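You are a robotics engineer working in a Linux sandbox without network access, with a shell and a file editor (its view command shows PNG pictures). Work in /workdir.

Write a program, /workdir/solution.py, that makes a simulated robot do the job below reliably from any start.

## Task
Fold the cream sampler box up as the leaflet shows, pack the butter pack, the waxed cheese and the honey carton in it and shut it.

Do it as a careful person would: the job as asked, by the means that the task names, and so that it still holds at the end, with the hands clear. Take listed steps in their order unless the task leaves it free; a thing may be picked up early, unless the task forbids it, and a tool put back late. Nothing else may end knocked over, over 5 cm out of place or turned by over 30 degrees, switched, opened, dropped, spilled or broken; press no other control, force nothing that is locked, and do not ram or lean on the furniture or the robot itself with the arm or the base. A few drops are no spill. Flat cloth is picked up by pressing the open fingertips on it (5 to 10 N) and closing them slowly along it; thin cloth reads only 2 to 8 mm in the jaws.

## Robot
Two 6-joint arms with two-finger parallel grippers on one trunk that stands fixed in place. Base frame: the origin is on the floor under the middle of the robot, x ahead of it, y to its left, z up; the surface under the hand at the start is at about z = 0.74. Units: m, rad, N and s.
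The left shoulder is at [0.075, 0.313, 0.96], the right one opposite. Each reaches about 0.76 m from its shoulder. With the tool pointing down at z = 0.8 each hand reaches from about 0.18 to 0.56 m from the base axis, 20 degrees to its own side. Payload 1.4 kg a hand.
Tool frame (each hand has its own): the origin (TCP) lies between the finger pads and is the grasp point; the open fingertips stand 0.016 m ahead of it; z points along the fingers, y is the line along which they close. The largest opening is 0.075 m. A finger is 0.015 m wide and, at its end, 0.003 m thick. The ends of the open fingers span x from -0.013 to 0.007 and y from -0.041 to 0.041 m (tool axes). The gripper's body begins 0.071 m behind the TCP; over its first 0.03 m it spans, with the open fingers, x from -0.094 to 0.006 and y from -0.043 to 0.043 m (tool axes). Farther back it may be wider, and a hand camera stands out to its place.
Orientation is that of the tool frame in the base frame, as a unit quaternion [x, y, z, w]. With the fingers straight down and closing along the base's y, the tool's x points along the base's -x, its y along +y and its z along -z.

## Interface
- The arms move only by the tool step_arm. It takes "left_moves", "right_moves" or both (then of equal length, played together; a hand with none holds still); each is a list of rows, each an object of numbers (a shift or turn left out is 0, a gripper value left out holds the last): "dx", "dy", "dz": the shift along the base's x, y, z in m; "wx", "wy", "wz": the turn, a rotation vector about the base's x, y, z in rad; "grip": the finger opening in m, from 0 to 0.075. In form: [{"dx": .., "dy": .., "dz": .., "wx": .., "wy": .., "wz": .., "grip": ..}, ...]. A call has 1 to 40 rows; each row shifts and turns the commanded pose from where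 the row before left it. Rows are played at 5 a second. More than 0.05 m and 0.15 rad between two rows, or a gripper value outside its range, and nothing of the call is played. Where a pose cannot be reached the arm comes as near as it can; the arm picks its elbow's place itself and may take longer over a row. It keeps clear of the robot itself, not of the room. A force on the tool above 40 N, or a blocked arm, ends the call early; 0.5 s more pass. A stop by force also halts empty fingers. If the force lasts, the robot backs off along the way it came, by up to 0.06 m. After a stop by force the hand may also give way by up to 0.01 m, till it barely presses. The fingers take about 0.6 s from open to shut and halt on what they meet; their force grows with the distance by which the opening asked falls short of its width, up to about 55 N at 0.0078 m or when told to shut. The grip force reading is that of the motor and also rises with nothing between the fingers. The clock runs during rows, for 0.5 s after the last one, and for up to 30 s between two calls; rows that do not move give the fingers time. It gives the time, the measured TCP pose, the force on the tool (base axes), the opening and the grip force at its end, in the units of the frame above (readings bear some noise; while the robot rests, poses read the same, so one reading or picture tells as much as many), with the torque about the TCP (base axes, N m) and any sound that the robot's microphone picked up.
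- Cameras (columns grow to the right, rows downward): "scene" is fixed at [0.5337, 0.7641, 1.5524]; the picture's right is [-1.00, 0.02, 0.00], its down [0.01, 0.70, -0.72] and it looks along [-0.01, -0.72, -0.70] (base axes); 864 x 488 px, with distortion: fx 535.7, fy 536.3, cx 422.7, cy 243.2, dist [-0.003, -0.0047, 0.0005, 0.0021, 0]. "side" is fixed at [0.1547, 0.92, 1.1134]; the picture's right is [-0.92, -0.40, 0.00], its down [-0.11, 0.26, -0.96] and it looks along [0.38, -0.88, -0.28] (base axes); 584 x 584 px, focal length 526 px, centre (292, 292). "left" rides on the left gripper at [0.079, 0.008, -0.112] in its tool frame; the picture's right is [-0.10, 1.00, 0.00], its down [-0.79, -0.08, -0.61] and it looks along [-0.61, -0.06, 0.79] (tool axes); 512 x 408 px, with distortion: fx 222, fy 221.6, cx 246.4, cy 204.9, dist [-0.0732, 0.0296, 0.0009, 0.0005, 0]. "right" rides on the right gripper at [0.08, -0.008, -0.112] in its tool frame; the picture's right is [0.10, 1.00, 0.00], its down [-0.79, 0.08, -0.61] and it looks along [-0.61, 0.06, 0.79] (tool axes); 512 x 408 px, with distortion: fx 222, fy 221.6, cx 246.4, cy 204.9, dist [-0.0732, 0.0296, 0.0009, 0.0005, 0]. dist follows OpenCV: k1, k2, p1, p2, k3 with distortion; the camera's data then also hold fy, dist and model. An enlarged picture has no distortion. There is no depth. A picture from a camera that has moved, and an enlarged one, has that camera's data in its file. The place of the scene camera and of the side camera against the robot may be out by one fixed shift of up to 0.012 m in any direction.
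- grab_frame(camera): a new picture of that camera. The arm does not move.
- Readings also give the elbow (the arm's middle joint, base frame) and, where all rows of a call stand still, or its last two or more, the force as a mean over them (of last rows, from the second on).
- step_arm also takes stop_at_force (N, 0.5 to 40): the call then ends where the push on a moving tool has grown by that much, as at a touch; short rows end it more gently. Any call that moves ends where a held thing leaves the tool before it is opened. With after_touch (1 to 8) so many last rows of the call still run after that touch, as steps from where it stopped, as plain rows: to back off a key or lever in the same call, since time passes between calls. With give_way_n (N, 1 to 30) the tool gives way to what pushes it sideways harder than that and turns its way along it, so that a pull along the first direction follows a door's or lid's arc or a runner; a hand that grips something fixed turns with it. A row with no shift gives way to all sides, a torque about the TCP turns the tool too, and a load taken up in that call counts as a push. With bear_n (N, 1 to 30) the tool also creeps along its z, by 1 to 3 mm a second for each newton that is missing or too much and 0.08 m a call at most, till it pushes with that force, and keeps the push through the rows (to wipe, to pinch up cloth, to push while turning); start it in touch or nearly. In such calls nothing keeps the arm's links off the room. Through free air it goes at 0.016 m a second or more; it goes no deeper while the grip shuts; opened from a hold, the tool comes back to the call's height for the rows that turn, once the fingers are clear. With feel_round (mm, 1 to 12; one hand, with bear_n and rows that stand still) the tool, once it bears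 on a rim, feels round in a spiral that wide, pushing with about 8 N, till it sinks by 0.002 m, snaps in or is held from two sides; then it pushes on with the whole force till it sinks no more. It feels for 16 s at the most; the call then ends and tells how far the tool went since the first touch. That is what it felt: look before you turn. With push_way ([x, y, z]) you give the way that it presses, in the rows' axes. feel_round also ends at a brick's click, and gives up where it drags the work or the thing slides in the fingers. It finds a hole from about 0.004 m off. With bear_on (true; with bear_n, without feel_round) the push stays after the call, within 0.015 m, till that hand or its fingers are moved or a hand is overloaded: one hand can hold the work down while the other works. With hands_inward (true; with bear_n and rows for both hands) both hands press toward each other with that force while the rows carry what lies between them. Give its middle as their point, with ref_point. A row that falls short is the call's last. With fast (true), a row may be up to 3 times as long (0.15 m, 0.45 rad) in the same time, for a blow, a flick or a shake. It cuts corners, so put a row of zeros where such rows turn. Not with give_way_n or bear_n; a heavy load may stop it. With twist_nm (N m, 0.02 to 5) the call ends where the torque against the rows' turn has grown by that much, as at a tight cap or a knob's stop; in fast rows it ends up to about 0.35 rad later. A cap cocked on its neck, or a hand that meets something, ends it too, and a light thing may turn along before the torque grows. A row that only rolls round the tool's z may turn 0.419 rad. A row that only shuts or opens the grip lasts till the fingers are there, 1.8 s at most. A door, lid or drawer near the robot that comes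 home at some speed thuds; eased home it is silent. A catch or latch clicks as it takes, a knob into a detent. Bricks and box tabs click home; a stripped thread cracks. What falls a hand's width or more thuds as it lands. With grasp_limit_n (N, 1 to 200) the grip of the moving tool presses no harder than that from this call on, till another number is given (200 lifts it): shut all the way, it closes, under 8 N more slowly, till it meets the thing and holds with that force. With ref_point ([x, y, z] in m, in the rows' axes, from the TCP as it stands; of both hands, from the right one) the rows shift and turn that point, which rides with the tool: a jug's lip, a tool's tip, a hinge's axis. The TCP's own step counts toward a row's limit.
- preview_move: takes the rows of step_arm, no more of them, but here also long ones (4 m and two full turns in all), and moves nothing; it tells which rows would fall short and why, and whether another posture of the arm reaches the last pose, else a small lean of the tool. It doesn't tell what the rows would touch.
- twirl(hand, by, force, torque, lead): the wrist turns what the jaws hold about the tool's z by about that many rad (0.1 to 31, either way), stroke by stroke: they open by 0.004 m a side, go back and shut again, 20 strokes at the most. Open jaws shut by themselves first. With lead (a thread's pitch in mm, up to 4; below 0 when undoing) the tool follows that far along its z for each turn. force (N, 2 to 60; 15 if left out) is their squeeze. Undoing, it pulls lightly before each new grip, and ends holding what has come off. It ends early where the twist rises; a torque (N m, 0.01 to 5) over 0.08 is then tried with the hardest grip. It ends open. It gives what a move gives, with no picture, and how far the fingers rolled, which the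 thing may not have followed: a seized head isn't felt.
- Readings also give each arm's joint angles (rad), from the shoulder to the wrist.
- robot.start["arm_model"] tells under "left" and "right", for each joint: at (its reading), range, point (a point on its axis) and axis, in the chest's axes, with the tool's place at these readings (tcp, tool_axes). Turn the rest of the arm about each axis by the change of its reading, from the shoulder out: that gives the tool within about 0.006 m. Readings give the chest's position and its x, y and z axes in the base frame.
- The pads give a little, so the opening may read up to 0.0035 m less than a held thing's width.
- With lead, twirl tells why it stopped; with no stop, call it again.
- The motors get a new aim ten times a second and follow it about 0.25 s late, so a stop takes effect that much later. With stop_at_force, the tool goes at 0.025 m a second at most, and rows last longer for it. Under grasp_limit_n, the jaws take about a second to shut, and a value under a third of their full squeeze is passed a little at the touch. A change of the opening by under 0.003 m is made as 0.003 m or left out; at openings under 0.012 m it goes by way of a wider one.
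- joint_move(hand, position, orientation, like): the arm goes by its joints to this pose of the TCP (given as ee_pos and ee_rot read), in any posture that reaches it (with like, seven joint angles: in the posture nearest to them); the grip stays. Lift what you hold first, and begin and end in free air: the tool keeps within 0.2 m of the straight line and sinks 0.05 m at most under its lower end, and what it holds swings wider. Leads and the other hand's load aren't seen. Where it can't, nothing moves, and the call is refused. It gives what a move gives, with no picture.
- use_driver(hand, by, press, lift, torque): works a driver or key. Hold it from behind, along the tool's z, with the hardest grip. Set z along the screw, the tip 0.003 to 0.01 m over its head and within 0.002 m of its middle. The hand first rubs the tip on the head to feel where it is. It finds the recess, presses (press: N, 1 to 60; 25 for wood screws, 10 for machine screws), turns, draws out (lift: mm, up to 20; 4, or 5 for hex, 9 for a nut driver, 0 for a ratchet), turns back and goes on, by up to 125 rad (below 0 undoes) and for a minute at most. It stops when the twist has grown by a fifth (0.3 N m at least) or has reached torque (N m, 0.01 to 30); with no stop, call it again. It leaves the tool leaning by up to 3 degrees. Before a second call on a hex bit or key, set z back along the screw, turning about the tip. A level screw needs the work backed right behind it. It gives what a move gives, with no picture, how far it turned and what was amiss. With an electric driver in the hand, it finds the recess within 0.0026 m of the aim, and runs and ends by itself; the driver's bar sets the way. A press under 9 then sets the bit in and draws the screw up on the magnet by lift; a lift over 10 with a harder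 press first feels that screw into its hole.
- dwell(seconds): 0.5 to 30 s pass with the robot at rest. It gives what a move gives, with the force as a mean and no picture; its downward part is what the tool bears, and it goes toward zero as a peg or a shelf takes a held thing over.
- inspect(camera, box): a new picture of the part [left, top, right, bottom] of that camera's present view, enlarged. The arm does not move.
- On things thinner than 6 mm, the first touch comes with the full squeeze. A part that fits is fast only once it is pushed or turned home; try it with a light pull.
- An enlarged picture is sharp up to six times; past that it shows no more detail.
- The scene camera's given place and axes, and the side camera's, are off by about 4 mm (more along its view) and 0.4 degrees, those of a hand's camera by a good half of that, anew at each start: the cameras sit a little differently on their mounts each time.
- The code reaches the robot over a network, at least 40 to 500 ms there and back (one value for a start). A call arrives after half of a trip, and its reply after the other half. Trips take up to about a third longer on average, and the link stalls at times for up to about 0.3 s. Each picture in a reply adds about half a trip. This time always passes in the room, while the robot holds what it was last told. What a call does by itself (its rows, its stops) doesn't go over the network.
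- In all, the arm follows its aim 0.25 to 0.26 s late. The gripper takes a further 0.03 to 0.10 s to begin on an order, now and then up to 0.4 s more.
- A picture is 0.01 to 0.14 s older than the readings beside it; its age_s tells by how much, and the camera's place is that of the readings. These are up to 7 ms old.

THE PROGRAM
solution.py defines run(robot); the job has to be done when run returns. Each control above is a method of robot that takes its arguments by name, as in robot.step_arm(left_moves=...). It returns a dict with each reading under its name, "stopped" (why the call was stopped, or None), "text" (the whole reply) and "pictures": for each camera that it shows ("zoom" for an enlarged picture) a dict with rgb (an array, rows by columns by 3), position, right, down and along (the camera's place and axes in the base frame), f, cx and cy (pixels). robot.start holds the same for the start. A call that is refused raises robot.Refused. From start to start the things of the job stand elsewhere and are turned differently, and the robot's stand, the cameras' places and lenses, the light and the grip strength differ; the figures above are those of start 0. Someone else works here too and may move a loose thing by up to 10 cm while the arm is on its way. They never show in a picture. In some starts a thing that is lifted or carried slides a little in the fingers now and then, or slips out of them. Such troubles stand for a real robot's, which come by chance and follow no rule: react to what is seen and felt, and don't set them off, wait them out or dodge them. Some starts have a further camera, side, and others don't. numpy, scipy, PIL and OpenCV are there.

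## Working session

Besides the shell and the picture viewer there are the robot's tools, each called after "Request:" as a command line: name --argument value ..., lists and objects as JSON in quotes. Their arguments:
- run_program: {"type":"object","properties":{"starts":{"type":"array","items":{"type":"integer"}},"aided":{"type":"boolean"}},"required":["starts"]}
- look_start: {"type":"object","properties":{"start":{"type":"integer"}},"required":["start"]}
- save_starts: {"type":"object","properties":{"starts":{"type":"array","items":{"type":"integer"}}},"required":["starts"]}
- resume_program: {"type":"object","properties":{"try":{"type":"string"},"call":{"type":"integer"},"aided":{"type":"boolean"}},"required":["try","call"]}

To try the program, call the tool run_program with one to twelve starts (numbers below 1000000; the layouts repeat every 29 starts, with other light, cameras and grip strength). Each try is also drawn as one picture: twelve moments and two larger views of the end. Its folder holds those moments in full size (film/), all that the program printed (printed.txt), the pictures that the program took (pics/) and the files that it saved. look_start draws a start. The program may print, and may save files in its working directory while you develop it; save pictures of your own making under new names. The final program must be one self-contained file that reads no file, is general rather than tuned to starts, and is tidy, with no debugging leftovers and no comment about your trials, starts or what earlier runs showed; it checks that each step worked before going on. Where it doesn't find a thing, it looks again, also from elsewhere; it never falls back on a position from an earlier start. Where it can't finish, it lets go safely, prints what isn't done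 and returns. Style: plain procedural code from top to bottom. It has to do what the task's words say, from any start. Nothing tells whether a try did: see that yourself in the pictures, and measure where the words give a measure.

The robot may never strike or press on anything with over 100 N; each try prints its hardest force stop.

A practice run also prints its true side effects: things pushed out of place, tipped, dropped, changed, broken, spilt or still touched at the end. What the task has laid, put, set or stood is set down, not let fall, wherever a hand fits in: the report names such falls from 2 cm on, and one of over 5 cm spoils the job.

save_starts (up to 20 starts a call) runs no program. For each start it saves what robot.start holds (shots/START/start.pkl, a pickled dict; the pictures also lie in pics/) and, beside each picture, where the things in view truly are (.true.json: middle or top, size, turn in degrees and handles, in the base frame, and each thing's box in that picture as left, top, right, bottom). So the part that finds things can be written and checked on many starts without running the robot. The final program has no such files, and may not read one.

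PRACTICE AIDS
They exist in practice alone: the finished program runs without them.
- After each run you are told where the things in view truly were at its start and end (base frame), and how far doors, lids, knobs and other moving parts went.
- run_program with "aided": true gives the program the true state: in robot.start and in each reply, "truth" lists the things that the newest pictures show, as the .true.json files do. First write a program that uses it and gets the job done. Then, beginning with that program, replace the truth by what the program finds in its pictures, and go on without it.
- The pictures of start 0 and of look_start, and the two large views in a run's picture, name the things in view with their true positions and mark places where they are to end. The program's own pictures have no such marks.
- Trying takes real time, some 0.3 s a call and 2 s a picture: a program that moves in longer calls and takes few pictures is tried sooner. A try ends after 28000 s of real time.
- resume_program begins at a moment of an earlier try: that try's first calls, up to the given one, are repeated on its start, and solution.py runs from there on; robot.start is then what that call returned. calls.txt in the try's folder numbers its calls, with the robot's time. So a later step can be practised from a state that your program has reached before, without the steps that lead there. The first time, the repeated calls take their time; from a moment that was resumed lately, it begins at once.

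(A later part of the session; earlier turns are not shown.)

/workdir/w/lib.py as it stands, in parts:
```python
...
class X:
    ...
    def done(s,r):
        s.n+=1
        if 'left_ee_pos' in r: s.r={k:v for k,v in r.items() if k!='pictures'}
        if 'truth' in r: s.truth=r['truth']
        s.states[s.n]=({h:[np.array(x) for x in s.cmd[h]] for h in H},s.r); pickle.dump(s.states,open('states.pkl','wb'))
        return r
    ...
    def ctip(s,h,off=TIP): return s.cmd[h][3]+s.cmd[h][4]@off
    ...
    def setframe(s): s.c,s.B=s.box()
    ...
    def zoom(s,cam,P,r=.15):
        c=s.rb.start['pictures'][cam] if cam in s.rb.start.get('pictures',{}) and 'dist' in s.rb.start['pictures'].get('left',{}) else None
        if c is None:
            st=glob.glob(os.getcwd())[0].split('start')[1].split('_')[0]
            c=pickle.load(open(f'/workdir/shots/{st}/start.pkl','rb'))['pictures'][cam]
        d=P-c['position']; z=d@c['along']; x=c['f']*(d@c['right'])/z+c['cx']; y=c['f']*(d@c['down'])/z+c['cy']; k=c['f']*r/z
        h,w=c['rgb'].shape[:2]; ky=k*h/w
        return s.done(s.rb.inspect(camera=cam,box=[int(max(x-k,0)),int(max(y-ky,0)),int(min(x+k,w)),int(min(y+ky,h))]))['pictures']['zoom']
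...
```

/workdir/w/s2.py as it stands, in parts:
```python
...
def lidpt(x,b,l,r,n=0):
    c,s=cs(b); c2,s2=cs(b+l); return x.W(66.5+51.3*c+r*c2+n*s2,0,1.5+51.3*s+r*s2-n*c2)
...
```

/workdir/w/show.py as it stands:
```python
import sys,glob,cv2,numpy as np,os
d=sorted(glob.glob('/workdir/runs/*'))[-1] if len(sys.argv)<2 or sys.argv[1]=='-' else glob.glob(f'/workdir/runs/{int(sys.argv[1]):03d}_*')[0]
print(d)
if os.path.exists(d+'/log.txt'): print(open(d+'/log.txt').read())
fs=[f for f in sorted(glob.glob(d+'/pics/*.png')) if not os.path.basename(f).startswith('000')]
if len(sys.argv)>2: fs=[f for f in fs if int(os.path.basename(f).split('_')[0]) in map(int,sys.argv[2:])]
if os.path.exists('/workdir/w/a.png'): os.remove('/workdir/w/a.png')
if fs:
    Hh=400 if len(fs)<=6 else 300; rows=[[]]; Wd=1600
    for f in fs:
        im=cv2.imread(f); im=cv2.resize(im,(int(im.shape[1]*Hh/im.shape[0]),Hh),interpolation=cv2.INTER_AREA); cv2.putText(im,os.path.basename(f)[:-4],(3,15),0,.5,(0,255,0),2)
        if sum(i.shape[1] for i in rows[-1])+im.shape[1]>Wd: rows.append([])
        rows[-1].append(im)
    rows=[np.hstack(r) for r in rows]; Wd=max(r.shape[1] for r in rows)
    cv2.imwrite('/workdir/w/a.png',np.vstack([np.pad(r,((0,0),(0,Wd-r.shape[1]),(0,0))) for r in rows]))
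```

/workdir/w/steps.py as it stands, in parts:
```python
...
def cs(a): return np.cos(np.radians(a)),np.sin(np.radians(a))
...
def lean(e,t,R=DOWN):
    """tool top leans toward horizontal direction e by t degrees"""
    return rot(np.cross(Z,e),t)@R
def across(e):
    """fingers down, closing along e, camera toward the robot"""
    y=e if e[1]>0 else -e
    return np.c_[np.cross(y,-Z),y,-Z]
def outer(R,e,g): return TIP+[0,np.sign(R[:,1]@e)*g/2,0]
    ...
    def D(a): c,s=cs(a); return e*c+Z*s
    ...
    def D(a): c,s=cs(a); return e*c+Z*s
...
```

```bash
cd /workdir
cat >> w/s2.py <<'E'
def flappt(x,l,f,r,n=3):
    c,s=cs(l); c2,s2=cs(l+f); return x.W(66.5-122.2*s-r*s2-n*c2,0,52.8+122.2*c+r*c2-n*s2*-1)
def tuck(x):
    e=x.B@[1,0,0]; R=across(e); key=['fl','lid','bw','Lw','Rw']; d=-e*.010; r=70; p=x.W(-63,0,35)
    def at(l,T=1.5,U=0,b=90): c,s=cs(b+l); return P(lidpt(x,b,l,r,3)+d,lean(e,np.interp(l,[30,70],[55,42]),R),F=T*(Z*c-e*s)-U*e)
    def fl(l,f,N,rr=28): c,s=cs(l+f); return P(flappt(x,l,f,rr),lean(-e,45,R),F=N*(-c*e-s*Z))
    x.go(left=at(22,1,0,85),right=P(F=[0,0,0]))
    x.go(right=[P(g=.025),P(),P(),P(p+Z*.04),P(x.W(-100,0,130),lean(-e,45,R),0),P(x.W(-55,0,200)),P(flappt(x,20,52,28,25))]); x.st('above',H,key)
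    for A in (((28,52,0,1.5,0),(40,62,1,1.5,0),(50,72,2,1.5,.5)),((58,88,4,1.5,2),(64,103,5.5,2,3),(68,112,6,2,3.5)),((72,112,6,5,3),(78,105,5,8,2))):
        x.go(left=[at(l,T,U) for l,f,N,T,U in A]+[P()],right=[fl(min(l,70),f,N) for l,f,N,T,U in A]+[P()],v=.01); x.st(str(A[-1]),H,key); x.zoom('side',x.W(0,0,70),.17)
    x.go(left=at(82,6,0),right=[P(x.W(-70,0,75),F=[0,0,0]),P(x.W(-100,0,100))],v=.012); x.st('off',['left'],key)
    x.go(left=[at(92,8,0),P(F=-12*Z-1*e),P(),P()],v=.005); x.st('92',['left'],key); x.zoom('side',x.W(0,0,50),.15)
    x.go(left=[P(F=[0,0,0]),P(x.W(60,0,150)),P(x.W(160,0,220))],right=[P(x.W(-140,0,160))],v=.02,df=8); x.st('free',[],key); x.zoom('side',x.W(0,0,50),.15)
    x.done(x.rb.dwell(seconds=20)); x.st('later',[],key)
E
cat > solution.py <<'E'
import sys; sys.path.insert(0,'/workdir/w')
from s2 import *
def run(robot):
    x=X(robot,(59,190)); x.setframe()
    tuck(x)
E
```

```text
(no output)
```

Request:
resume_program --try "059_start0" --call 190 --aided true

```text
start 0: the program ran to its end; ended at 492 s after 14 calls; force stops 0; side effects: none; picture: runs/060_start0/film.png
truly, at the start (base frame, m): cream sampler box middle [0.39, 0.058, 0.741], turned -91.0 degrees; butter pack middle [0.53, 0.231, 0.756], turned 123.0 degrees; cream sampler box inside top [0.392, 0.058, 0.743], turned -91.0 degrees; waxed cheese middle [0.478, 0.353, 0.756], turned -108.0 degrees; honey carton middle [0.494, -0.32, 0.756], turned 81.0 degrees; cream sampler box right front ear middle [0.295, -0.067, 0.741], turned to -0.0 degrees (shut 90.0, open 0.0); cream sampler box right side middle [0.387, -0.069, 0.741], turned to 0.0 degrees (shut 90.0, open 0.0); cream sampler box front wall middle [0.298, 0.06, 0.741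], turned to -0.0 degrees (shut 90.0, open 0.0); cream sampler box wall top middle [0.269, 0.061, 0.741], turned to -0.0 degrees (shut 90.0, open 0.0); cream sampler box right back ear middle [0.479, -0.07, 0.741], turned to 0.0 degrees (shut 90.0, open 0.0); cream sampler box inner wall middle [0.241, 0.061, 0.741], turned to -0.0 degrees (shut 90.0, open 0.0); cream sampler box back wall middle [0.482, 0.056, 0.741], turned to -0.0 degrees (shut 90.0, open 0.0); cream sampler box right lid wing middle [0.57, -0.061, 0.741], turned to 0.0 degrees (shut 90.0, open 0.0); cream sampler box left front ear middle [0.3, 0.187, 0.741], turned to -0.0 degrees (shut 90.0, open 0.0); cream sampler box left side middle [0.393, 0.185, 0.741], turned to 0.0 degrees (shut 90.0, open 0.0); cream sampler box lid middle [0.569, 0.055, 0.741], turned to -0.0 degrees (shut 90.0, open 0.0)
truly, at the end (base frame, m): cream sampler box middle [0.375, -0.051, 0.741], turned -3.0 degrees; butter pack middle [0.377, -0.044, 0.759], turned 84.0 degrees; cream sampler box inside top [0.375, -0.049, 0.743], turned -3.0 degrees; waxed cheese middle [0.318, -0.044, 0.759], turned -127.0 degrees; honey carton middle [0.437, -0.052, 0.759], turned 88.0 degrees; cream sampler box lid flap middle [0.378, 0.012, 0.919], turned to 25.8 degrees (shut 90.0, open 0.0); cream sampler box lid middle [0.379, 0.036, 0.842], turned to 49.9 degrees (shut 90.0, open 0.0); cream sampler box wall top middle [0.372, -0.114, 0.793], turned to 87.2 degrees (shut 90.0, open 0.0); cream sampler box front wall middle [0.372, -0.117, 0.767], turned to 89.4 degrees (shut 90.0, open 0.0); cream sampler box inner wall middle [0.372, -0.11, 0.768], turned to 91.9 degrees (shut 90.0, open 0.0); cream sampler box left lid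 wing middle [0.283, 0.021, 0.841], turned to 97.1 degrees (shut 90.0, open 0.0); cream sampler box left front ear middle [0.3, -0.111, 0.767], turned to 89.6 degrees (shut 90.0, open 0.0); cream sampler box right lid wing middle [0.473, 0.013, 0.841], turned to 96.7 degrees (shut 90.0, open 0.0); cream sampler box back wall middle [0.379, 0.032, 0.761], turned to 51.1 degrees (shut 90.0, open 0.0); cream sampler box left back ear middle [0.304, 0.016, 0.767], turned to 88.9 degrees (shut 90.0, open 0.0); cream sampler box right side middle [0.477, -0.055, 0.767], turned to 89.4 degrees (shut 90.0, open 0.0)
truly, parts that move: cream sampler box right front ear turns from 90 (shut) to 0 (open) degrees: -0 at the start, -0 to -0 on the way, -0 at the end; cream sampler box right side turns from 90 (shut) to 0 (open) degrees: 0 at the start, 0 to 89.5 on the way, 89.4 at the end; cream sampler box front wall turns from 90 (shut) to 0 (open) degrees: -0 at the start, -0 to 89.8 on the way, 89.4 at the end; cream sampler box wall top turns from 90 (shut) to 0 (open) degrees: -0 at the start, -0 to 88.4 on the way, 87.2 at the end; cream sampler box right back ear turns from 90 (shut) to 0 (open) degrees: 0 at the start, 0 to 95.4 on the way, 90.1 at the end; cream sampler box inner wall turns from 90 (shut) to 0 (open) degrees: -0 at the start, -0 to 92.3 on the way, 91.9 at the end; cream sampler box back wall turns from 90 (shut) to 0 (open) degrees: -0 at the start, -0 to 90.7 on the way, 51.1 at the end; cream sampler box right lid wing turns from 90 (shut) to 0 (open) degrees: 0 at the start, 0 to 172 on the way, 96.7 at the end
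```

```bash
cd /workdir; python w/show.py
```

```text
/workdir/runs/060_start0
192 above: box[-2. -0.] 0 L tip[ 41.6   0.7 119.2] err[ 1.8 -0.7  1.2] F[ 1.5 -0.9  0.5] w0 R tip[ -8.5   2.2 200.4] err[-1.1 -2.2 -0.4] F[-0.7 -1.6  0.4] w0 lid=19 fl=52 bw=91 Rw=97 Lw=98
193 (50, 72, 2, 1.5, 0.5): box[-11.   -0.2] -1 L tip[  6.3   0.2 102.9] err[-1.5 -0.2 -2.8] F[ 0.3 -1.6  0.2] w0 R tip[-49.8   0.1 121.8] err[ 0.5 -0.1 -2.7] F[-2.2  0.5  2.6] w0 fl=80 lid=48 bw=91 Rw=97 Lw=98
195 (68, 112, 6, 2, 3.5): box[ 6.  -1.9] -2 L tip[-7.4 -2.2 92.2] err[  0.2   2.2 -10.4] F[5.6 1.2 2.2] w0 R tip[-41.2  -1.8  82.1] err[ -2.6   1.8 -11.5] F[-7.4  0.7  4.7] w0 lid=75 fl=83 bw=86 Rw=97 Lw=97
197 (78, 105, 5, 8, 2): box[ 6.  -1.9] -2 L tip[-7.6 -2.1 88.2] err[ -3.7   2.1 -17.9] F[ 9.2  1.5 14. ] w0 R tip[-41.9  -2.   81.5] err[ -5.9   2.  -14.6] F[-7.2  0.8  4.9] w0 lid=75 fl=82 bw=86 Rw=97 Lw=97
199 off: box[ 6.  -1.9] -2 L tip[-10.6  -1.7  69.1] err[-1.8  1.7 -3.5] F[ 0.8 -2.6  7.6] w0 lid=86 fl=30 bw=90 Rw=97 Lw=97
200 92: box[ 6.  -1.9] -2 L tip[-10.8  -0.9  64.1] err[ -2.7   0.9 -10.8] F[ 2.6 -1.1 16. ] w0 lid=88 fl=6 bw=90 Rw=97 Lw=97
202 free: box[ 6.  -1.9] -2 fl=26 lid=50 Lw=97 Rw=97 bw=51
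204 later: box[ 6.  -1.9] -2 fl=26 lid=50 Lw=97 Rw=97 bw=51
```

View /workdir/w/a.png

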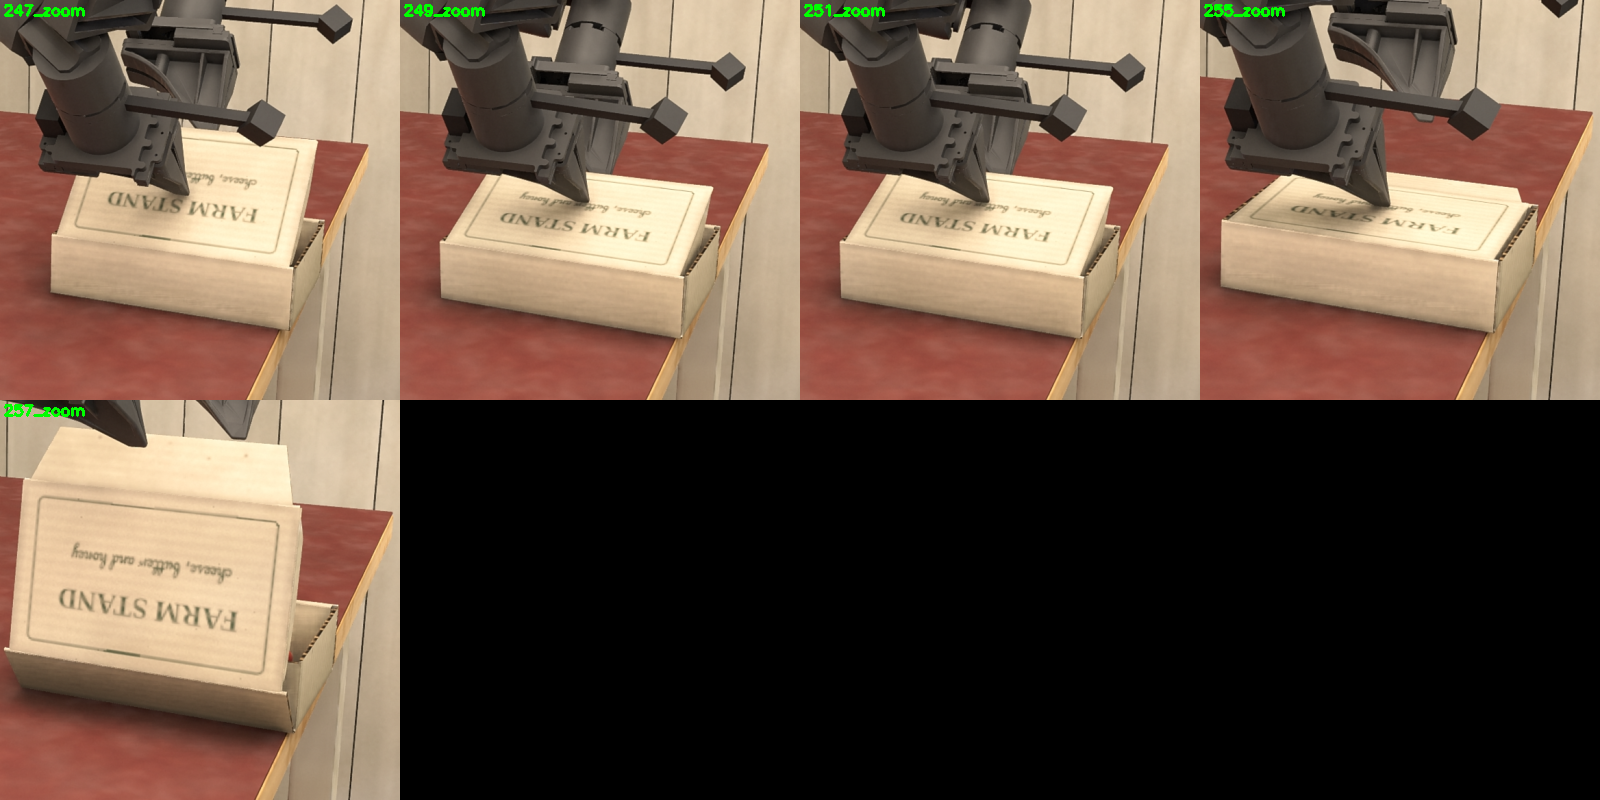

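```bash
cd /workdir; cat >> w/s2.py <<'E'
def flappt(x,l,f,r,n=3):
    c,s=cs(l); c2,s2=cs(l+f); return x.W(66.5-122.2*s-r*s2+n*c2,0,52.8+122.2*c+r*c2+n*s2)
def tuck(x,rr=28):
    e=x.B@[1,0,0]; R=across(e); key=['fl','lid','bw','Lw','Rw']; d=-e*.010; r=70; p=x.W(-63,0,35)
    def at(l,T=1.5,U=0,b=90): c,s=cs(b+l); return P(lidpt(x,b,l,r,3)+d,lean(e,np.interp(l,[30,70],[55,42]),R),F=T*(Z*c-e*s)-U*e)
    def fl(l,f,U,D): return P(flappt(x,l,f,rr)+e*U*.001,lean(-e,np.interp(l,[20,60],[30,48]),R),F=U*e-D*Z)
    x.go(left=at(22,1,0,85),right=P(F=[0,0,0]))
    x.go(right=[P(g=.025),P(),P(),P(p+Z*.04),P(x.W(-100,0,130),lean(-e,30,R),0),P(x.W(-55,0,200)),P(flappt(x,19,52,rr,20))]); x.st('above',H,key); x.setframe()
    x.go(right=[fl(19,52,0,0),fl(28,60,0,1.5),fl(40,62,.2,1.7),fl(50,64,.3,1.7),P()],v=.01); x.st('50',H,key); x.zoom('side',x.W(0,0,70),.17)
    x.go(left=[P(x.W(95,0,120),F=[0,0,0]),P(x.W(95,0,30)+d,lean(e,12,R)),P(x.W(82,0,10)+d),P(x.W(74,0,6)+d)],v=.02)
    x.go(left=[P(x.W(73,0,0)+d,F=-3*Z),P(F=-15*Z)],v=.008); x.st('fence',H,key); x.zoom('side',x.W(0,0,70),.17)
    for A in (((55,80,2.3,2.2),(60,95,4.6,2.3)),((64,108,7,2.4),(66,110,7.5,2.5)),((70,110,7.5,3),(76,108,7,4))):
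        x.go(right=[fl(*a) for a in A]+[P()],v=.008,df=1.5); x.st(str(A[-1]),H,key); x.zoom('scene',x.W(0,0,70),.17)
    x.go(right=[P(x.ctip('right')-e*.008,F=-2*Z),P(x.W(-75,0,70),F=[0,0,0]),P(x.W(-80,0,110))],v=.012); x.st('off',[],key)
    x.go(right=[P(x.W(-35,0,115),lean(-e,25,R)),P(x.W(-35,0,85)),P(x.W(-40,0,55),F=-5*Z),P(F=-12*Z),P(),P()],v=.012); x.st('92',['right'],key); x.zoom('side',x.W(0,0,50),.15)
    x.go(right=[P(F=[0,0,0]),P(x.W(-80,0,160))],v=.02,df=8); x.st('up',[],key)
    x.go(left=[P(F=[0,0,0]),P(x.W(100,0,20)),P(x.W(160,0,160))],v=.02,df=8); x.st('free',[],key); x.zoom('side',x.W(0,0,50),.15)
    x.done(x.rb.dwell(seconds=20)); x.st('later',[],key)
E
```

```text
(no output)
```

Request:
resume_program --try "059_start0" --call 190 --aided true

```text
start 0: the program ran to its end; ended at 501 s after 20 calls; force stops 0; side effects: none; picture: runs/061_start0/film.png
truly, at the start (base frame, m): cream sampler box middle [0.39, 0.058, 0.741], turned -91.0 degrees; butter pack middle [0.53, 0.231, 0.756], turned 123.0 degrees; cream sampler box inside top [0.392, 0.058, 0.743], turned -91.0 degrees; waxed cheese middle [0.478, 0.353, 0.756], turned -108.0 degrees; honey carton middle [0.494, -0.32, 0.756], turned 81.0 degrees; cream sampler box right front ear middle [0.295, -0.067, 0.741], turned to -0.0 degrees (shut 90.0, open 0.0); cream sampler box right side middle [0.387, -0.069, 0.741], turned to 0.0 degrees (shut 90.0, open 0.0); cream sampler box front wall middle [0.298, 0.06, 0.741], turned to -0.0 degrees (shut 90.0, open 0.0); cream sampler box wall top middle [0.269, 0.061, 0.741], turned to -0.0 degrees (shut 90.0, open 0.0); cream sampler box right back ear middle [0.479, -0.07, 0.741], turned to 0.0 degrees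 (shut 90.0, open 0.0); cream sampler box inner wall middle [0.241, 0.061, 0.741], turned to -0.0 degrees (shut 90.0, open 0.0); cream sampler box back wall middle [0.482, 0.056, 0.741], turned to -0.0 degrees (shut 90.0, open 0.0); cream sampler box right lid wing middle [0.57, -0.061, 0.741], turned to 0.0 degrees (shut 90.0, open 0.0); cream sampler box left front ear middle [0.3, 0.187, 0.741], turned to -0.0 degrees (shut 90.0, open 0.0); cream sampler box left side middle [0.393, 0.185, 0.741], turned to 0.0 degrees (shut 90.0, open 0.0); cream sampler box lid middle [0.569, 0.055, 0.741], turned to -0.0 degrees (shut 90.0, open 0.0)
truly, at the end (base frame, m): cream sampler box middle [0.373, -0.062, 0.741], turned -2.0 degrees; butter pack middle [0.375, -0.055, 0.759], turned 85.0 degrees; cream sampler box inside top [0.373, -0.06, 0.743], turned -2.0 degrees; waxed cheese middle [0.315, -0.056, 0.759], turned -126.0 degrees; honey carton middle [0.434, -0.062, 0.759], turned 88.0 degrees; cream sampler box lid flap middle [0.376, 0.059, 0.914], turned to 55.5 degrees (shut 90.0, open 0.0); cream sampler box lid middle [0.376, 0.056, 0.839], turned to 25.2 degrees (shut 90.0, open 0.0); cream sampler box wall top middle [0.371, -0.125, 0.793], turned to 87.3 degrees (shut 90.0, open 0.0); cream sampler box left lid wing middle [0.281, 0.041, 0.847], turned to 97.5 degrees (shut 90.0, open 0.0); cream sampler box right lid wing middle [0.47, 0.036, 0.847], turned to 97.0 degrees (shut 90.0, open 0.0); cream sampler box front wall middle [0.371, -0.129, 0.767], turned to 89.4 degrees (shut 90.0, open 0.0); cream sampler box inner wall middle [0.371, -0.122, 0.768], turned to 91.9 degrees (shut 90.0, open 0.0); cream sampler box back wall middle [0.375, 0.022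, 0.761], turned to 48.5 degrees (shut 90.0, open 0.0); cream sampler box left side middle [0.271, -0.059, 0.767], turned to 89.2 degrees (shut 90.0, open 0.0); cream sampler box left back ear middle [0.301, 0.001, 0.767], turned to 95.0 degrees (shut 90.0, open 0.0); cream sampler box right back ear middle [0.448, -0.003, 0.767], turned to 95.0 degrees (shut 90.0, open 0.0)
truly, parts that move: cream sampler box right front ear turns from 90 (shut) to 0 (open) degrees: -0 at the start, -0 to 89.6 on the way, 89.6 at the end; cream sampler box right side turns from 90 (shut) to 0 (open) degrees: 0 at the start, 0 to 89.4 on the way, 89.3 at the end; cream sampler box front wall turns from 90 (shut) to 0 (open) degrees: -0 at the start, -0 to 89.8 on the way, 89.4 at the end; cream sampler box wall top turns from 90 (shut) to 0 (open) degrees: -0 at the start, -0 to 88.2 on the way, 87.3 at the end; cream sampler box right back ear turns from 90 (shut) to 0 (open) degrees: 0 at the start, 0 to 95 on the way, 95 at the end; cream sampler box inner wall turns from 90 (shut) to 0 (open) degrees: -0 at the start, -0 to 92.3 on the way, 91.9 at the end; cream sampler box back wall turns from 90 (shut) to 0 (open) degrees: -0 at the start, -0 to 90.7 on the way, 48.5 at the end; cream sampler box right lid wing turns from 90 (shut) to 0 (open) degrees: 0 at the start, 0 to 97 on the way, 97 at the end
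```

```bash
cd /workdir; python w/show.py
```

```text
/workdir/runs/061_start0
192 above: box[-2. -0.] 0 L tip[ 41.6   0.7 119.2] err[ 1.8 -0.7  1.2] F[ 1.5 -0.9  0.4] w0 R tip[  7.1   0.2 197.2] err[-0.3 -0.2 -0.9] F[-1.3  2.  -0.8] w0 lid=19 fl=52 bw=91 Rw=97 Lw=98
193 50: box[0. 0.] 0 L tip[ 43.6   0.9 119.2] err[ 1.8 -0.8  1.2] F[ 0.4 -1.2 -0.9] w0 R tip[-51.5  -0.6 122.9] err[-2.1  0.6 -0.2] F[ 0.4 -1.   1.7] w0 fl=67 lid=47 bw=91 Rw=97 Lw=98
196 fence: box[0. 0.] 0 L tip[69.   0.8  0.3] err[-6.  -0.8 -0.3] F[ 1.7  4.4 15.6] w0 R tip[-51.6  -0.5 122.6] err[-2.   0.5  0.1] F[-0.4 -0.9  1.6] w0 bw=91 fl=67 lid=47 Lw=98 Rw=97
198 (60, 95, 4.6, 2.3): box[0. 0.] 0 L tip[68.1  2.   0.7] err[-5.1 -2.  -0.7] F[ 0.2  1.4 14.8] w0 R tip[-41.9   0.7  95.2] err[-7.4 -0.7 -5.4] F[-2.3 -0.1  2. ] w0 bw=91 fl=107 lid=49 Lw=98 Rw=97
200 (66, 110, 7.5, 2.5): box[0. 0.] 0 L tip[68.1  2.   0.7] err[-5.1 -2.  -0.7] F[ 0.6  1.3 15.1] w0 R tip[-27.    2.1  81.1] err[-15.5  -2.1  -6.3] F[-0.4 -0.6  2. ] w0 bw=91 fl=56 lid=31 Lw=98 Rw=97
202 (76, 108, 7, 4): box[0. 0.] 0 L tip[68.1  2.   0.7] err[-5.1 -2.  -0.7] F[ 0.5  0.9 13.9] w0 R tip[-32.4   5.7  56.3] err[-13.7  -5.7  -2.1] F[ 0.1 -0.7  0.9] w0 bw=91 lid=31 fl=56 Lw=98
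204 off: box[-3.  -0.1] 0 bw=88 fl=56 lid=32
205 92: box[-3.  -0.1] 0 R tip[-51.7   1.2  40.7] err[11.7 -1.2 14.3] F[ 0.9 -0.4  5.4] w0 bw=87 fl=79 lid=42 Lw=98
207 up: box[-3.  -0.1] 0 bw=88 fl=56 lid=34 Lw=98 Rw=97
208 free: box[-3.  -0.1] -1 fl=56 lid=25 Lw=98 Rw=97 bw=48
210 later: box[-3.  -0.1] -1 fl=56 lid=25 Lw=98 Rw=97 bw=48
```

View /workdir/w/a.png

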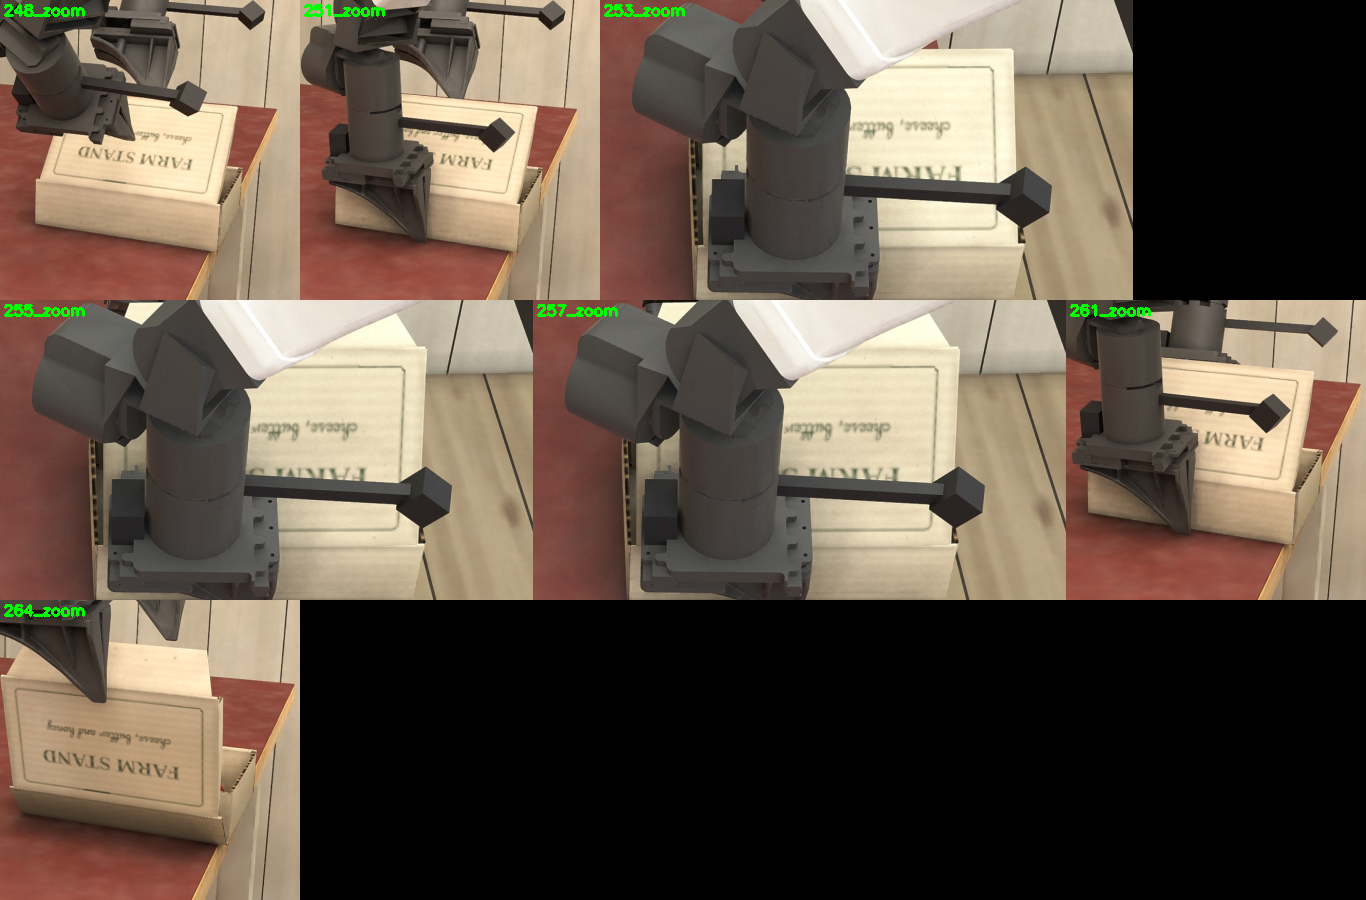

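```bash
cd /workdir
cat >> w/s2.py <<'E'
def corner(x,l,f,a=28,b=28,F=(0,0,0),bw=90):
    e=x.B@[1,0,0]; D=lambda t:np.array([-cs(t)[1],cs(t)[0]]); N=lambda t:np.array(cs(t))
    K=np.array([66.5,52.8])+122.2*D(l); A=K-a*D(l)+1.5*N(l); Bq=K+b*D(l+f)+1.5*N(l+f); m=(A+Bq)/2; d=A-Bq
    return P(x.W(m[0],0,m[1]),lean(e,-np.degrees(np.arctan2(d[1],d[0])),across(e)),np.linalg.norm(d)/1000,F)
def tuck(x,a=28,b=28):
    e=x.B@[1,0,0]; R=across(e); key=['fl','lid','bw','Lw','Rw']
    c=corner(x,38,60,a,b); x.go(right=[P(x.W(10,0,215),c[1],c[2]),P(x.W(25,0,190))])
    x.go(right=[P(x.W(20,0,170)),corner(x,42,60,a,b,-1.5*Z),P()],left=[P(),P(x.W(110,0,140),F=[0,0,0]),P(x.W(200,0,200))],v=.012); x.st('on',['right'],key); x.zoom('side',x.W(0,0,70),.17)
    for A in (((44,75),(46,90)),((48,100),(50,110)),((58,110),(66,110)),((71,110),(76,108))):
        x.go(right=[corner(x,l,f,a,b,-1.5*Z) for l,f in A]+[P(),P()],v=.008); x.st(str(A[-1]),['right'],key)
    x.zoom('side',x.W(0,0,70),.17)
    def back(l,g,t,F): 
        Rr=lean(-e,t,R); return P(lidpt(x,90,l,122.2-a,1.5)-Rr[:,1]*np.sign(Rr[:,1]@e)*g/2,Rr,g,F)
    x.go(right=[back(77,.05,25,-2*Z),back(78,.065,10,-3*Z),P()],v=.008); x.st('open',['right'],key)
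    x.go(right=[back(92,.065,5,-6*Z),P(F=-12*Z),P(),P()],v=.008); x.st('down',['right'],key); x.zoom('side',x.W(0,0,50),.15)
    x.go(right=[P(F=[0,0,0]),P(x.W(-70,0,170))],v=.02,df=8); x.st('free',[],key); x.zoom('side',x.W(0,0,50),.15)
    x.done(x.rb.dwell(seconds=20)); x.st('later',[],key)
E
sed -i 's/(59,190)/(61,192)/' solution.py
```

```text
(no output)
```

Request:
resume_program --try "061_start0" --call 192 --aided true

```text
start 0: the program ran to its end; ended at 497 s after 14 calls; force stops 0; side effects: none; picture: runs/062_start0/film.png
truly, at the start (base frame, m): cream sampler box middle [0.39, 0.058, 0.741], turned -91.0 degrees; butter pack middle [0.53, 0.231, 0.756], turned 123.0 degrees; cream sampler box inside top [0.392, 0.058, 0.743], turned -91.0 degrees; waxed cheese middle [0.478, 0.353, 0.756], turned -108.0 degrees; honey carton middle [0.494, -0.32, 0.756], turned 81.0 degrees; cream sampler box right front ear middle [0.295, -0.067, 0.741], turned to -0.0 degrees (shut 90.0, open 0.0); cream sampler box right side middle [0.387, -0.069, 0.741], turned to 0.0 degrees (shut 90.0, open 0.0); cream sampler box front wall middle [0.298, 0.06, 0.741], turned to -0.0 degrees (shut 90.0, open 0.0); cream sampler box wall top middle [0.269, 0.061, 0.741], turned to -0.0 degrees (shut 90.0, open 0.0); cream sampler box right back ear middle [0.479, -0.07, 0.741], turned to 0.0 degrees (shut 90.0, open 0.0); cream sampler box inner wall middle [0.241, 0.061, 0.741], turned to -0.0 degrees (shut 90.0, open 0.0); cream sampler box back wall middle [0.482, 0.056, 0.741], turned to -0.0 degrees (shut 90.0, open 0.0); cream sampler box right lid wing middle [0.57, -0.061, 0.741], turned to 0.0 degrees (shut 90.0, open 0.0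); cream sampler box left front ear middle [0.3, 0.187, 0.741], turned to -0.0 degrees (shut 90.0, open 0.0); cream sampler box left side middle [0.393, 0.185, 0.741], turned to 0.0 degrees (shut 90.0, open 0.0); cream sampler box lid middle [0.569, 0.055, 0.741], turned to -0.0 degrees (shut 90.0, open 0.0)
truly, at the end (base frame, m): cream sampler box middle [0.374, -0.046, 0.741], turned -2.0 degrees; butter pack middle [0.376, -0.039, 0.759], turned 85.0 degrees; cream sampler box inside top [0.374, -0.044, 0.743], turned -2.0 degrees; waxed cheese middle [0.316, -0.04, 0.759], turned -126.0 degrees; honey carton middle [0.435, -0.046, 0.759], turned 88.0 degrees; cream sampler box lid flap middle [0.376, 0.024, 0.92], turned to 25.2 degrees (shut 90.0, open 0.0); cream sampler box wall top middle [0.372, -0.109, 0.793], turned to 87.0 degrees (shut 90.0, open 0.0); cream sampler box lid middle [0.376, 0.045, 0.841], turned to 49.0 degrees (shut 90.0, open 0.0); cream sampler box front wall middle [0.372, -0.113, 0.767], turned to 89.4 degrees (shut 90.0, open 0.0); cream sampler box inner wall middle [0.372, -0.105, 0.768], turned to 92.2 degrees (shut 90.0, open 0.0); cream sampler box left lid wing middle [0.281, 0.028, 0.841], turned to 97.2 degrees (shut 90.0, open 0.0); cream sampler box right lid wing middle [0.47, 0.023, 0.841], turned to 96.7 degrees (shut 90.0, open 0.0); cream sampler box left side middle [0.272, -0.043, 0.767], turned to 89.2 degrees (shut 90.0, open 0.0); cream sampler box right side middle [0.475, -0.049, 0.767], turned to 89.3 degrees (shut 90.0, open 0.0); cream sampler box back wall middle [0.376, 0.037, 0.761], turned to 49.6 degrees (shut 90.0, open 0.0); cream sampler box left back ear middle [0.302, 0.02, 0.767], turned to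 88.7 degrees (shut 90.0, open 0.0)
truly, parts that move: cream sampler box right front ear turns from 90 (shut) to 0 (open) degrees: -0 at the start, -0 to -0 on the way, -0 at the end; cream sampler box right side turns from 90 (shut) to 0 (open) degrees: 0 at the start, 0 to 89.4 on the way, 89.3 at the end; cream sampler box front wall turns from 90 (shut) to 0 (open) degrees: -0 at the start, -0 to 89.8 on the way, 89.4 at the end; cream sampler box wall top turns from 90 (shut) to 0 (open) degrees: -0 at the start, -0 to 88.2 on the way, 87 at the end; cream sampler box right back ear turns from 90 (shut) to 0 (open) degrees: 0 at the start, 0 to 95 on the way, 95 at the end; cream sampler box inner wall turns from 90 (shut) to 0 (open) degrees: -0 at the start, -0 to 92.3 on the way, 92.2 at the end; cream sampler box back wall turns from 90 (shut) to 0 (open) degrees: -0 at the start, -0 to 90.7 on the way, 49.6 at the end; cream sampler box right lid wing turns from 90 (shut) to 0 (open) degrees: 0 at the start, 0 to 97 on the way, 96.7 at the end
```

```bash
cd /workdir; python w/show.py
```

```text
/workdir/runs/062_start0
  UNREACH right 0.184 [  9.8   0.  212.3] [0.7 0.7 1.  1.5 1.8 0.7]
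  UNREACH right 0.218 [ 22.5   0.  180. ] [0.8 0.8 1.  1.5 1.8 0.8]
194 on: box[0. 0.] 0 R tip[-18.3   0.7 132.2] err[-0.9 -0.7 -0.7] F[ 1.4 -0.3  1.7] w50 fl=63 lid=42 Lw=98 Rw=97 bw=91
196 (46, 90): box[0. 0.] 0 R tip[-26.6   0.6 117.1] err[ 5.6 -0.6  1.9] F[ 0.3 -0.9  1.7] w41 fl=71 lid=52 Lw=98 Rw=97 bw=90
197 (50, 110): box[0. 0.] 0 R tip[-29.    0.4 106.1] err[ 7.6 -0.4  3.9] F[-0.8 -1.1  1.3] w35 fl=76 lid=64 Lw=98 Rw=97 bw=85
198 (66, 110): box[0. 0.] 0 R tip[-40.4   0.8  80.8] err[ 6.7 -0.8  2.8] F[-2.  -0.5  1.6] w35 fl=76 lid=76 Lw=97 Rw=97 bw=86
199 (76, 108): box[13.  -0.8] -1 R tip[-39.9   0.8  65. ] err[ 1.9 -0.8  0.7] F[-0.7 -1.2  3.4] w34 fl=65 lid=81 Lw=97 Rw=97 bw=88
201 open: box[13.  -0.8] -1 R tip[-56.2   0.9  65.1] err[-1.2 -0.9  3.2] F[0.4 2.  0.2] w65 fl=52 lid=80 Lw=97 Rw=97 bw=90
202 down: box[13.  -0.8] -1 R tip[-55.6   1.2  50.8] err[-4.5 -1.2 -2.6] F[-1.5  1.4 12.9] w65 fl=2 lid=90 Lw=97 Rw=97 bw=88
204 free: box[13.  -0.8] -1 fl=25 lid=49 Lw=97 Rw=97 bw=50
206 later: box[13.  -0.8] -1 fl=25 lid=49 Lw=97 Rw=97 bw=50
```

View /workdir/w/a.png

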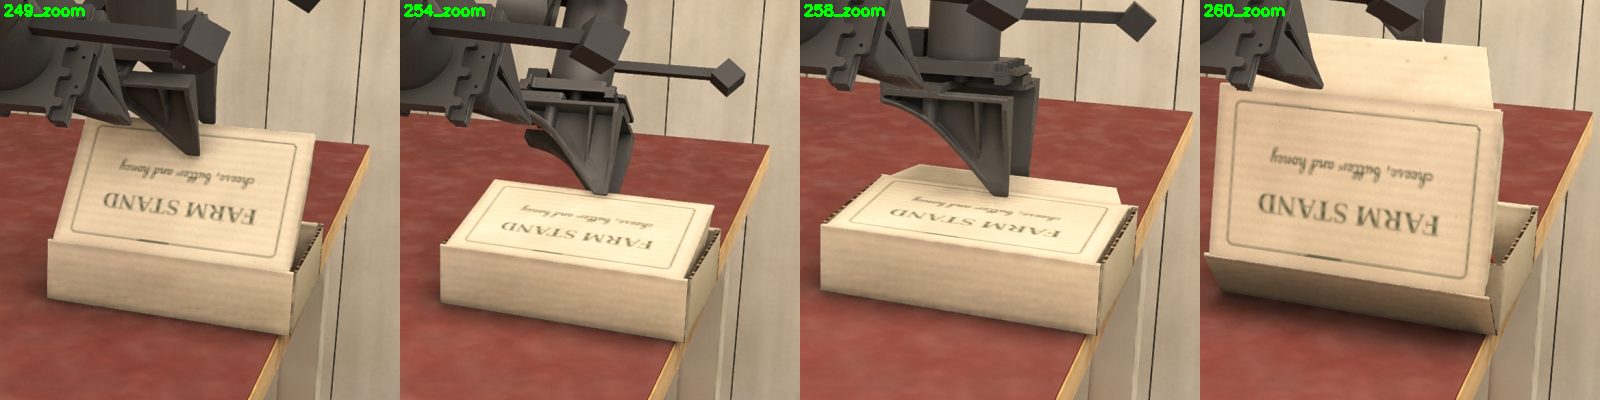

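```bash
cd /workdir
cat >> w/s2.py <<'E'
def astride(x,l,f,b,U,Dn,wmax=.07):
    e=x.B@[1,0,0]; D=lambda t:np.array([-cs(t)[1],cs(t)[0]]); N=lambda t:np.array(cs(t))
    K=np.array([66.5,52.8])+122.2*D(l); Bq=K+b*D(l+f)+1.5*N(l+f); w=np.clip(66.5-(Bq[1]-52.8-1.5)*np.tan(np.radians(min(l,89)))-Bq[0],40,wmax*1000) if l<80 else wmax*1000
    return P(x.W(Bq[0]+w/2+U,0,Bq[1]),across(e),w/1000,U*e-Dn*Z)
def tuck(x):
    e=x.B@[1,0,0]; R=across(e); key=['fl','lid','bw','Lw','Rw']; d=-e*.010
    x.go(right=[P(x.W(20,0,205),R,.04)])
    x.go(right=[astride(x,19,52,28,0,0),astride(x,28,60,28,0,1.5),astride(x,38,62,28,.2,1.7),astride(x,47,64,28,.3,1.7),P()],v=.01); x.st('47',H,key)
    x.go(left=[P(x.W(105,0,120),F=[0,0,0]),P(x.W(105,0,30)+d,lean(e,15,R)),P(x.W(82,0,10)+d),P(x.W(74,0,6)+d)],v=.02)
    x.go(left=[P(x.W(72,0,0)+d,F=-3*Z),P(F=-15*Z)],v=.008); x.st('fence',H,key); x.zoom('side',x.W(0,0,70),.17)
    for A in (((52,78,28,2,2.3),(58,95,28,4.5,3)),((63,112,27,7.5,3.5),),((68,112,24,8,4),),((74,106,20,7,5),),((82,98,10,3,6),),((90,90,0,0,8),(90,90,0,0,14))):
        x.go(right=[astride(x,*a) for a in A]+[P()],v=.008,df=1.5); x.st(str(A[-1]),['right'],key)
    x.zoom('side',x.W(0,0,70),.17)
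    x.go(right=[P(F=[0,0,0]),P(x.W(-40,0,170))],v=.02,df=8); x.st('up',[],key)
    x.go(left=[P(F=[0,0,0]),P(x.W(100,0,20)),P(x.W(200,0,160))],v=.02,df=8); x.st('free',[],key); x.zoom('side',x.W(0,0,50),.15)
    x.done(x.rb.dwell(seconds=20)); x.st('later',[],key)
E
```

```text
(no output)
```

Request:
resume_program --try "061_start0" --call 192 --aided true

```text
start 0: the program crashed; ended at 467 s after 6 calls; force stops 0; side effects: sampler flap is still touched; sampler back is still touched; picture: runs/063_start0/film.png
truly, at the start (base frame, m): cream sampler box middle [0.39, 0.058, 0.741], turned -91.0 degrees; butter pack middle [0.53, 0.231, 0.756], turned 123.0 degrees; cream sampler box inside top [0.392, 0.058, 0.743], turned -91.0 degrees; waxed cheese middle [0.478, 0.353, 0.756], turned -108.0 degrees; honey carton middle [0.494, -0.32, 0.756], turned 81.0 degrees; cream sampler box right front ear middle [0.295, -0.067, 0.741], turned to -0.0 degrees (shut 90.0, open 0.0); cream sampler box right side middle [0.387, -0.069, 0.741], turned to 0.0 degrees (shut 90.0, open 0.0); cream sampler box front wall middle [0.298, 0.06, 0.741], turned to -0.0 degrees (shut 90.0, open 0.0); cream sampler box wall top middle [0.269, 0.061, 0.741], turned to -0.0 degrees (shut 90.0, open 0.0); cream sampler box right back ear middle [0.479, -0.07, 0.741], turned to 0.0 degrees (shut 90.0, open 0.0); cream sampler box inner wall middle [0.241, 0.061, 0.741], turned to -0.0 degrees (shut 90.0, open 0.0); cream sampler box back wall middle [0.482, 0.056, 0.741], turned to -0.0 degrees (shut 90.0, open 0.0); cream sampler box right lid wing middle [0.57, -0.061, 0.741], turned to 0.0 degrees (shut 90.0, open 0.0); cream sampler box left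 front ear middle [0.3, 0.187, 0.741], turned to -0.0 degrees (shut 90.0, open 0.0); cream sampler box left side middle [0.393, 0.185, 0.741], turned to 0.0 degrees (shut 90.0, open 0.0); cream sampler box lid middle [0.569, 0.055, 0.741], turned to -0.0 degrees (shut 90.0, open 0.0)
truly, at the end (base frame, m): cream sampler box middle [0.373, -0.059, 0.741], turned -1.0 degrees; cream sampler box back wall middle [0.374, 0.009, 0.767], turned to 87.2 degrees (shut 90.0, open 0.0); cream sampler box lid flap middle [0.372, -0.101, 0.846], turned to 95.0 degrees (shut 90.0, open 0.0); cream sampler box lid middle [0.373, -0.04, 0.829], turned to 57.0 degrees (shut 90.0, open 0.0); cream sampler box wall top middle [0.372, -0.123, 0.793], turned to 87.3 degrees (shut 90.0, open 0.0); cream sampler box left back ear middle [0.3, 0.003, 0.767], turned to 95.0 degrees (shut 90.0, open 0.0); cream sampler box inner wall middle [0.372, -0.119, 0.768], turned to 91.9 degrees (shut 90.0, open 0.0); cream sampler box front wall middle [0.372, -0.126, 0.767], turned to 89.4 degrees (shut 90.0, open 0.0); cream sampler box left lid wing middle [0.278, -0.052, 0.815], turned to 97.5 degrees (shut 90.0, open 0.0); cream sampler box left front ear middle [0.299, -0.121, 0.767], turned to 89.6 degrees (shut 90.0, open 0.0); cream sampler box left side middle [0.271, -0.057, 0.767], turned to 89.2 degrees (shut 90.0, open 0.0); cream sampler box right side middle [0.475, -0.061, 0.767], turned to 89.4 degrees (shut 90.0, open 0.0)
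truly, parts that move: cream sampler box right front ear turns from 90 (shut) to 0 (open) degrees: -0 at the start, -0 to -0 on the way, -0 at the end; cream sampler box right side turns from 90 (shut) to 0 (open) degrees: 0 at the start, 0 to 89.4 on the way, 89.4 at the end; cream sampler box front wall turns from 90 (shut) to 0 (open) degrees: -0 at the start, -0 to 89.8 on the way, 89.4 at the end; cream sampler box wall top turns from 90 (shut) to 0 (open) degrees: -0 at the start, -0 to 88.2 on the way, 87.3 at the end; cream sampler box right back ear turns from 90 (shut) to 0 (open) degrees: 0 at the start, 0 to 95 on the way, 95 at the end; cream sampler box inner wall turns from 90 (shut) to 0 (open) degrees: -0 at the start, -0 to 92.3 on the way, 91.9 at the end; cream sampler box back wall turns from 90 (shut) to 0 (open) degrees: -0 at the start, -0 to 90.7 on the way, 87.2 at the end; cream sampler box right lid wing turns from 90 (shut) to 0 (open) degrees: 0 at the start, 0 to 97 on the way, 97 at the end
Traceback (most recent call last):
  File "solution.py", line 5, in run
    tuck(x)
    ~~~~^^^
  File "/workdir/w/s2.py", line 239, in tuck
    x.go(right=[astride(x,*a) for a in A]+[P()],v=.008,df=1.5); x.st(str(A[-1]),['right'],key)
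    ~~~~^^^^^^^^^^^^^^^^^^^^^^^^^^^^^^^^^^^^^^^^^^^^^^^^^^^^^^
  File "/workdir/w/lib.py", line 103, in go
    if r['stopped'] or any('reach' in k for k in r): raise RuntimeError('stopped')
                                                     ^^^^^^^^^^^^^^^^^^^^^^^^^^^^^
RuntimeError: stopped
```

```bash
cd /workdir; python w/show.py
```

```text
/workdir/runs/063_start0
194 47: box[0. 0.] 0 L tip[ 43.7   0.7 119.3] err[ 1.7 -0.6  1.1] F[ 0.  -1.7  0.6] w0 R tip[-26.7  -0.6 126. ] err[-2.6  0.6  1.5] F[ 1.1 -0.6  2. ] w40 fl=71 lid=46 bw=91 Rw=97 Lw=98
196 fence: box[0. 0.] 0 L tip[68.5  1.3  1.2] err[-6.5 -1.3 -1.2] F[ 0.9 -0.7 14.9] w0 R tip[-26.8  -0.7 125.9] err[-2.5  0.7  1.6] F[ 1.2 -2.2  1.1] w40 fl=71 bw=91 lid=46 Lw=98 Rw=97
  * right hand out of reach, approached as far as the arm can row 6 (row 6: the arm would meet the other arm; short by 0.008 m and 0.017 rad)
```

View /workdir/w/a.png

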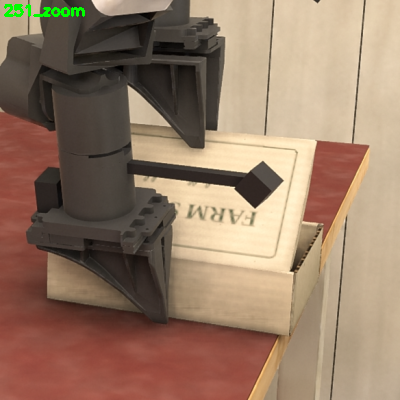

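```bash
cd /workdir; python - <<'E'
s=open('w/s2.py').read()
i=s.rindex('def tuck(x):')
t=s[i:]
t=t.replace("""    x.go(left=[P(x.W(105,0,120),F=[0,0,0]),P(x.W(105,0,30)+d,lean(e,15,R)),P(x.W(82,0,10)+d),P(x.W(74,0,6)+d)],v=.02)
    x.go(left=[P(x.W(72,0,0)+d,F=-3*Z),P(F=-15*Z)],v=.008);""","""    Rf=lean(e,38,R); off=outer(Rf,e,.07)
    x.go(left=[P(x.W(125,0,120),F=[0,0,0]),P(x.W(150,0,30)+d,Rf,.07,off=off),P(x.W(138,0,10)+d,off=off),P(x.W(128,0,6)+d,off=off)],v=.02)
    x.go(left=[P(x.W(126,0,0)+d,F=-3*Z,off=off),P(F=-15*Z,off=off)],v=.008);""").replace("P(x.W(100,0,20)),P(x.W(200,0,160))","P(x.W(130,0,50)),P(x.W(220,0,160))")
open('w/s2.py','w').write(s[:i]+t)
E
```

```text
(no output)
```

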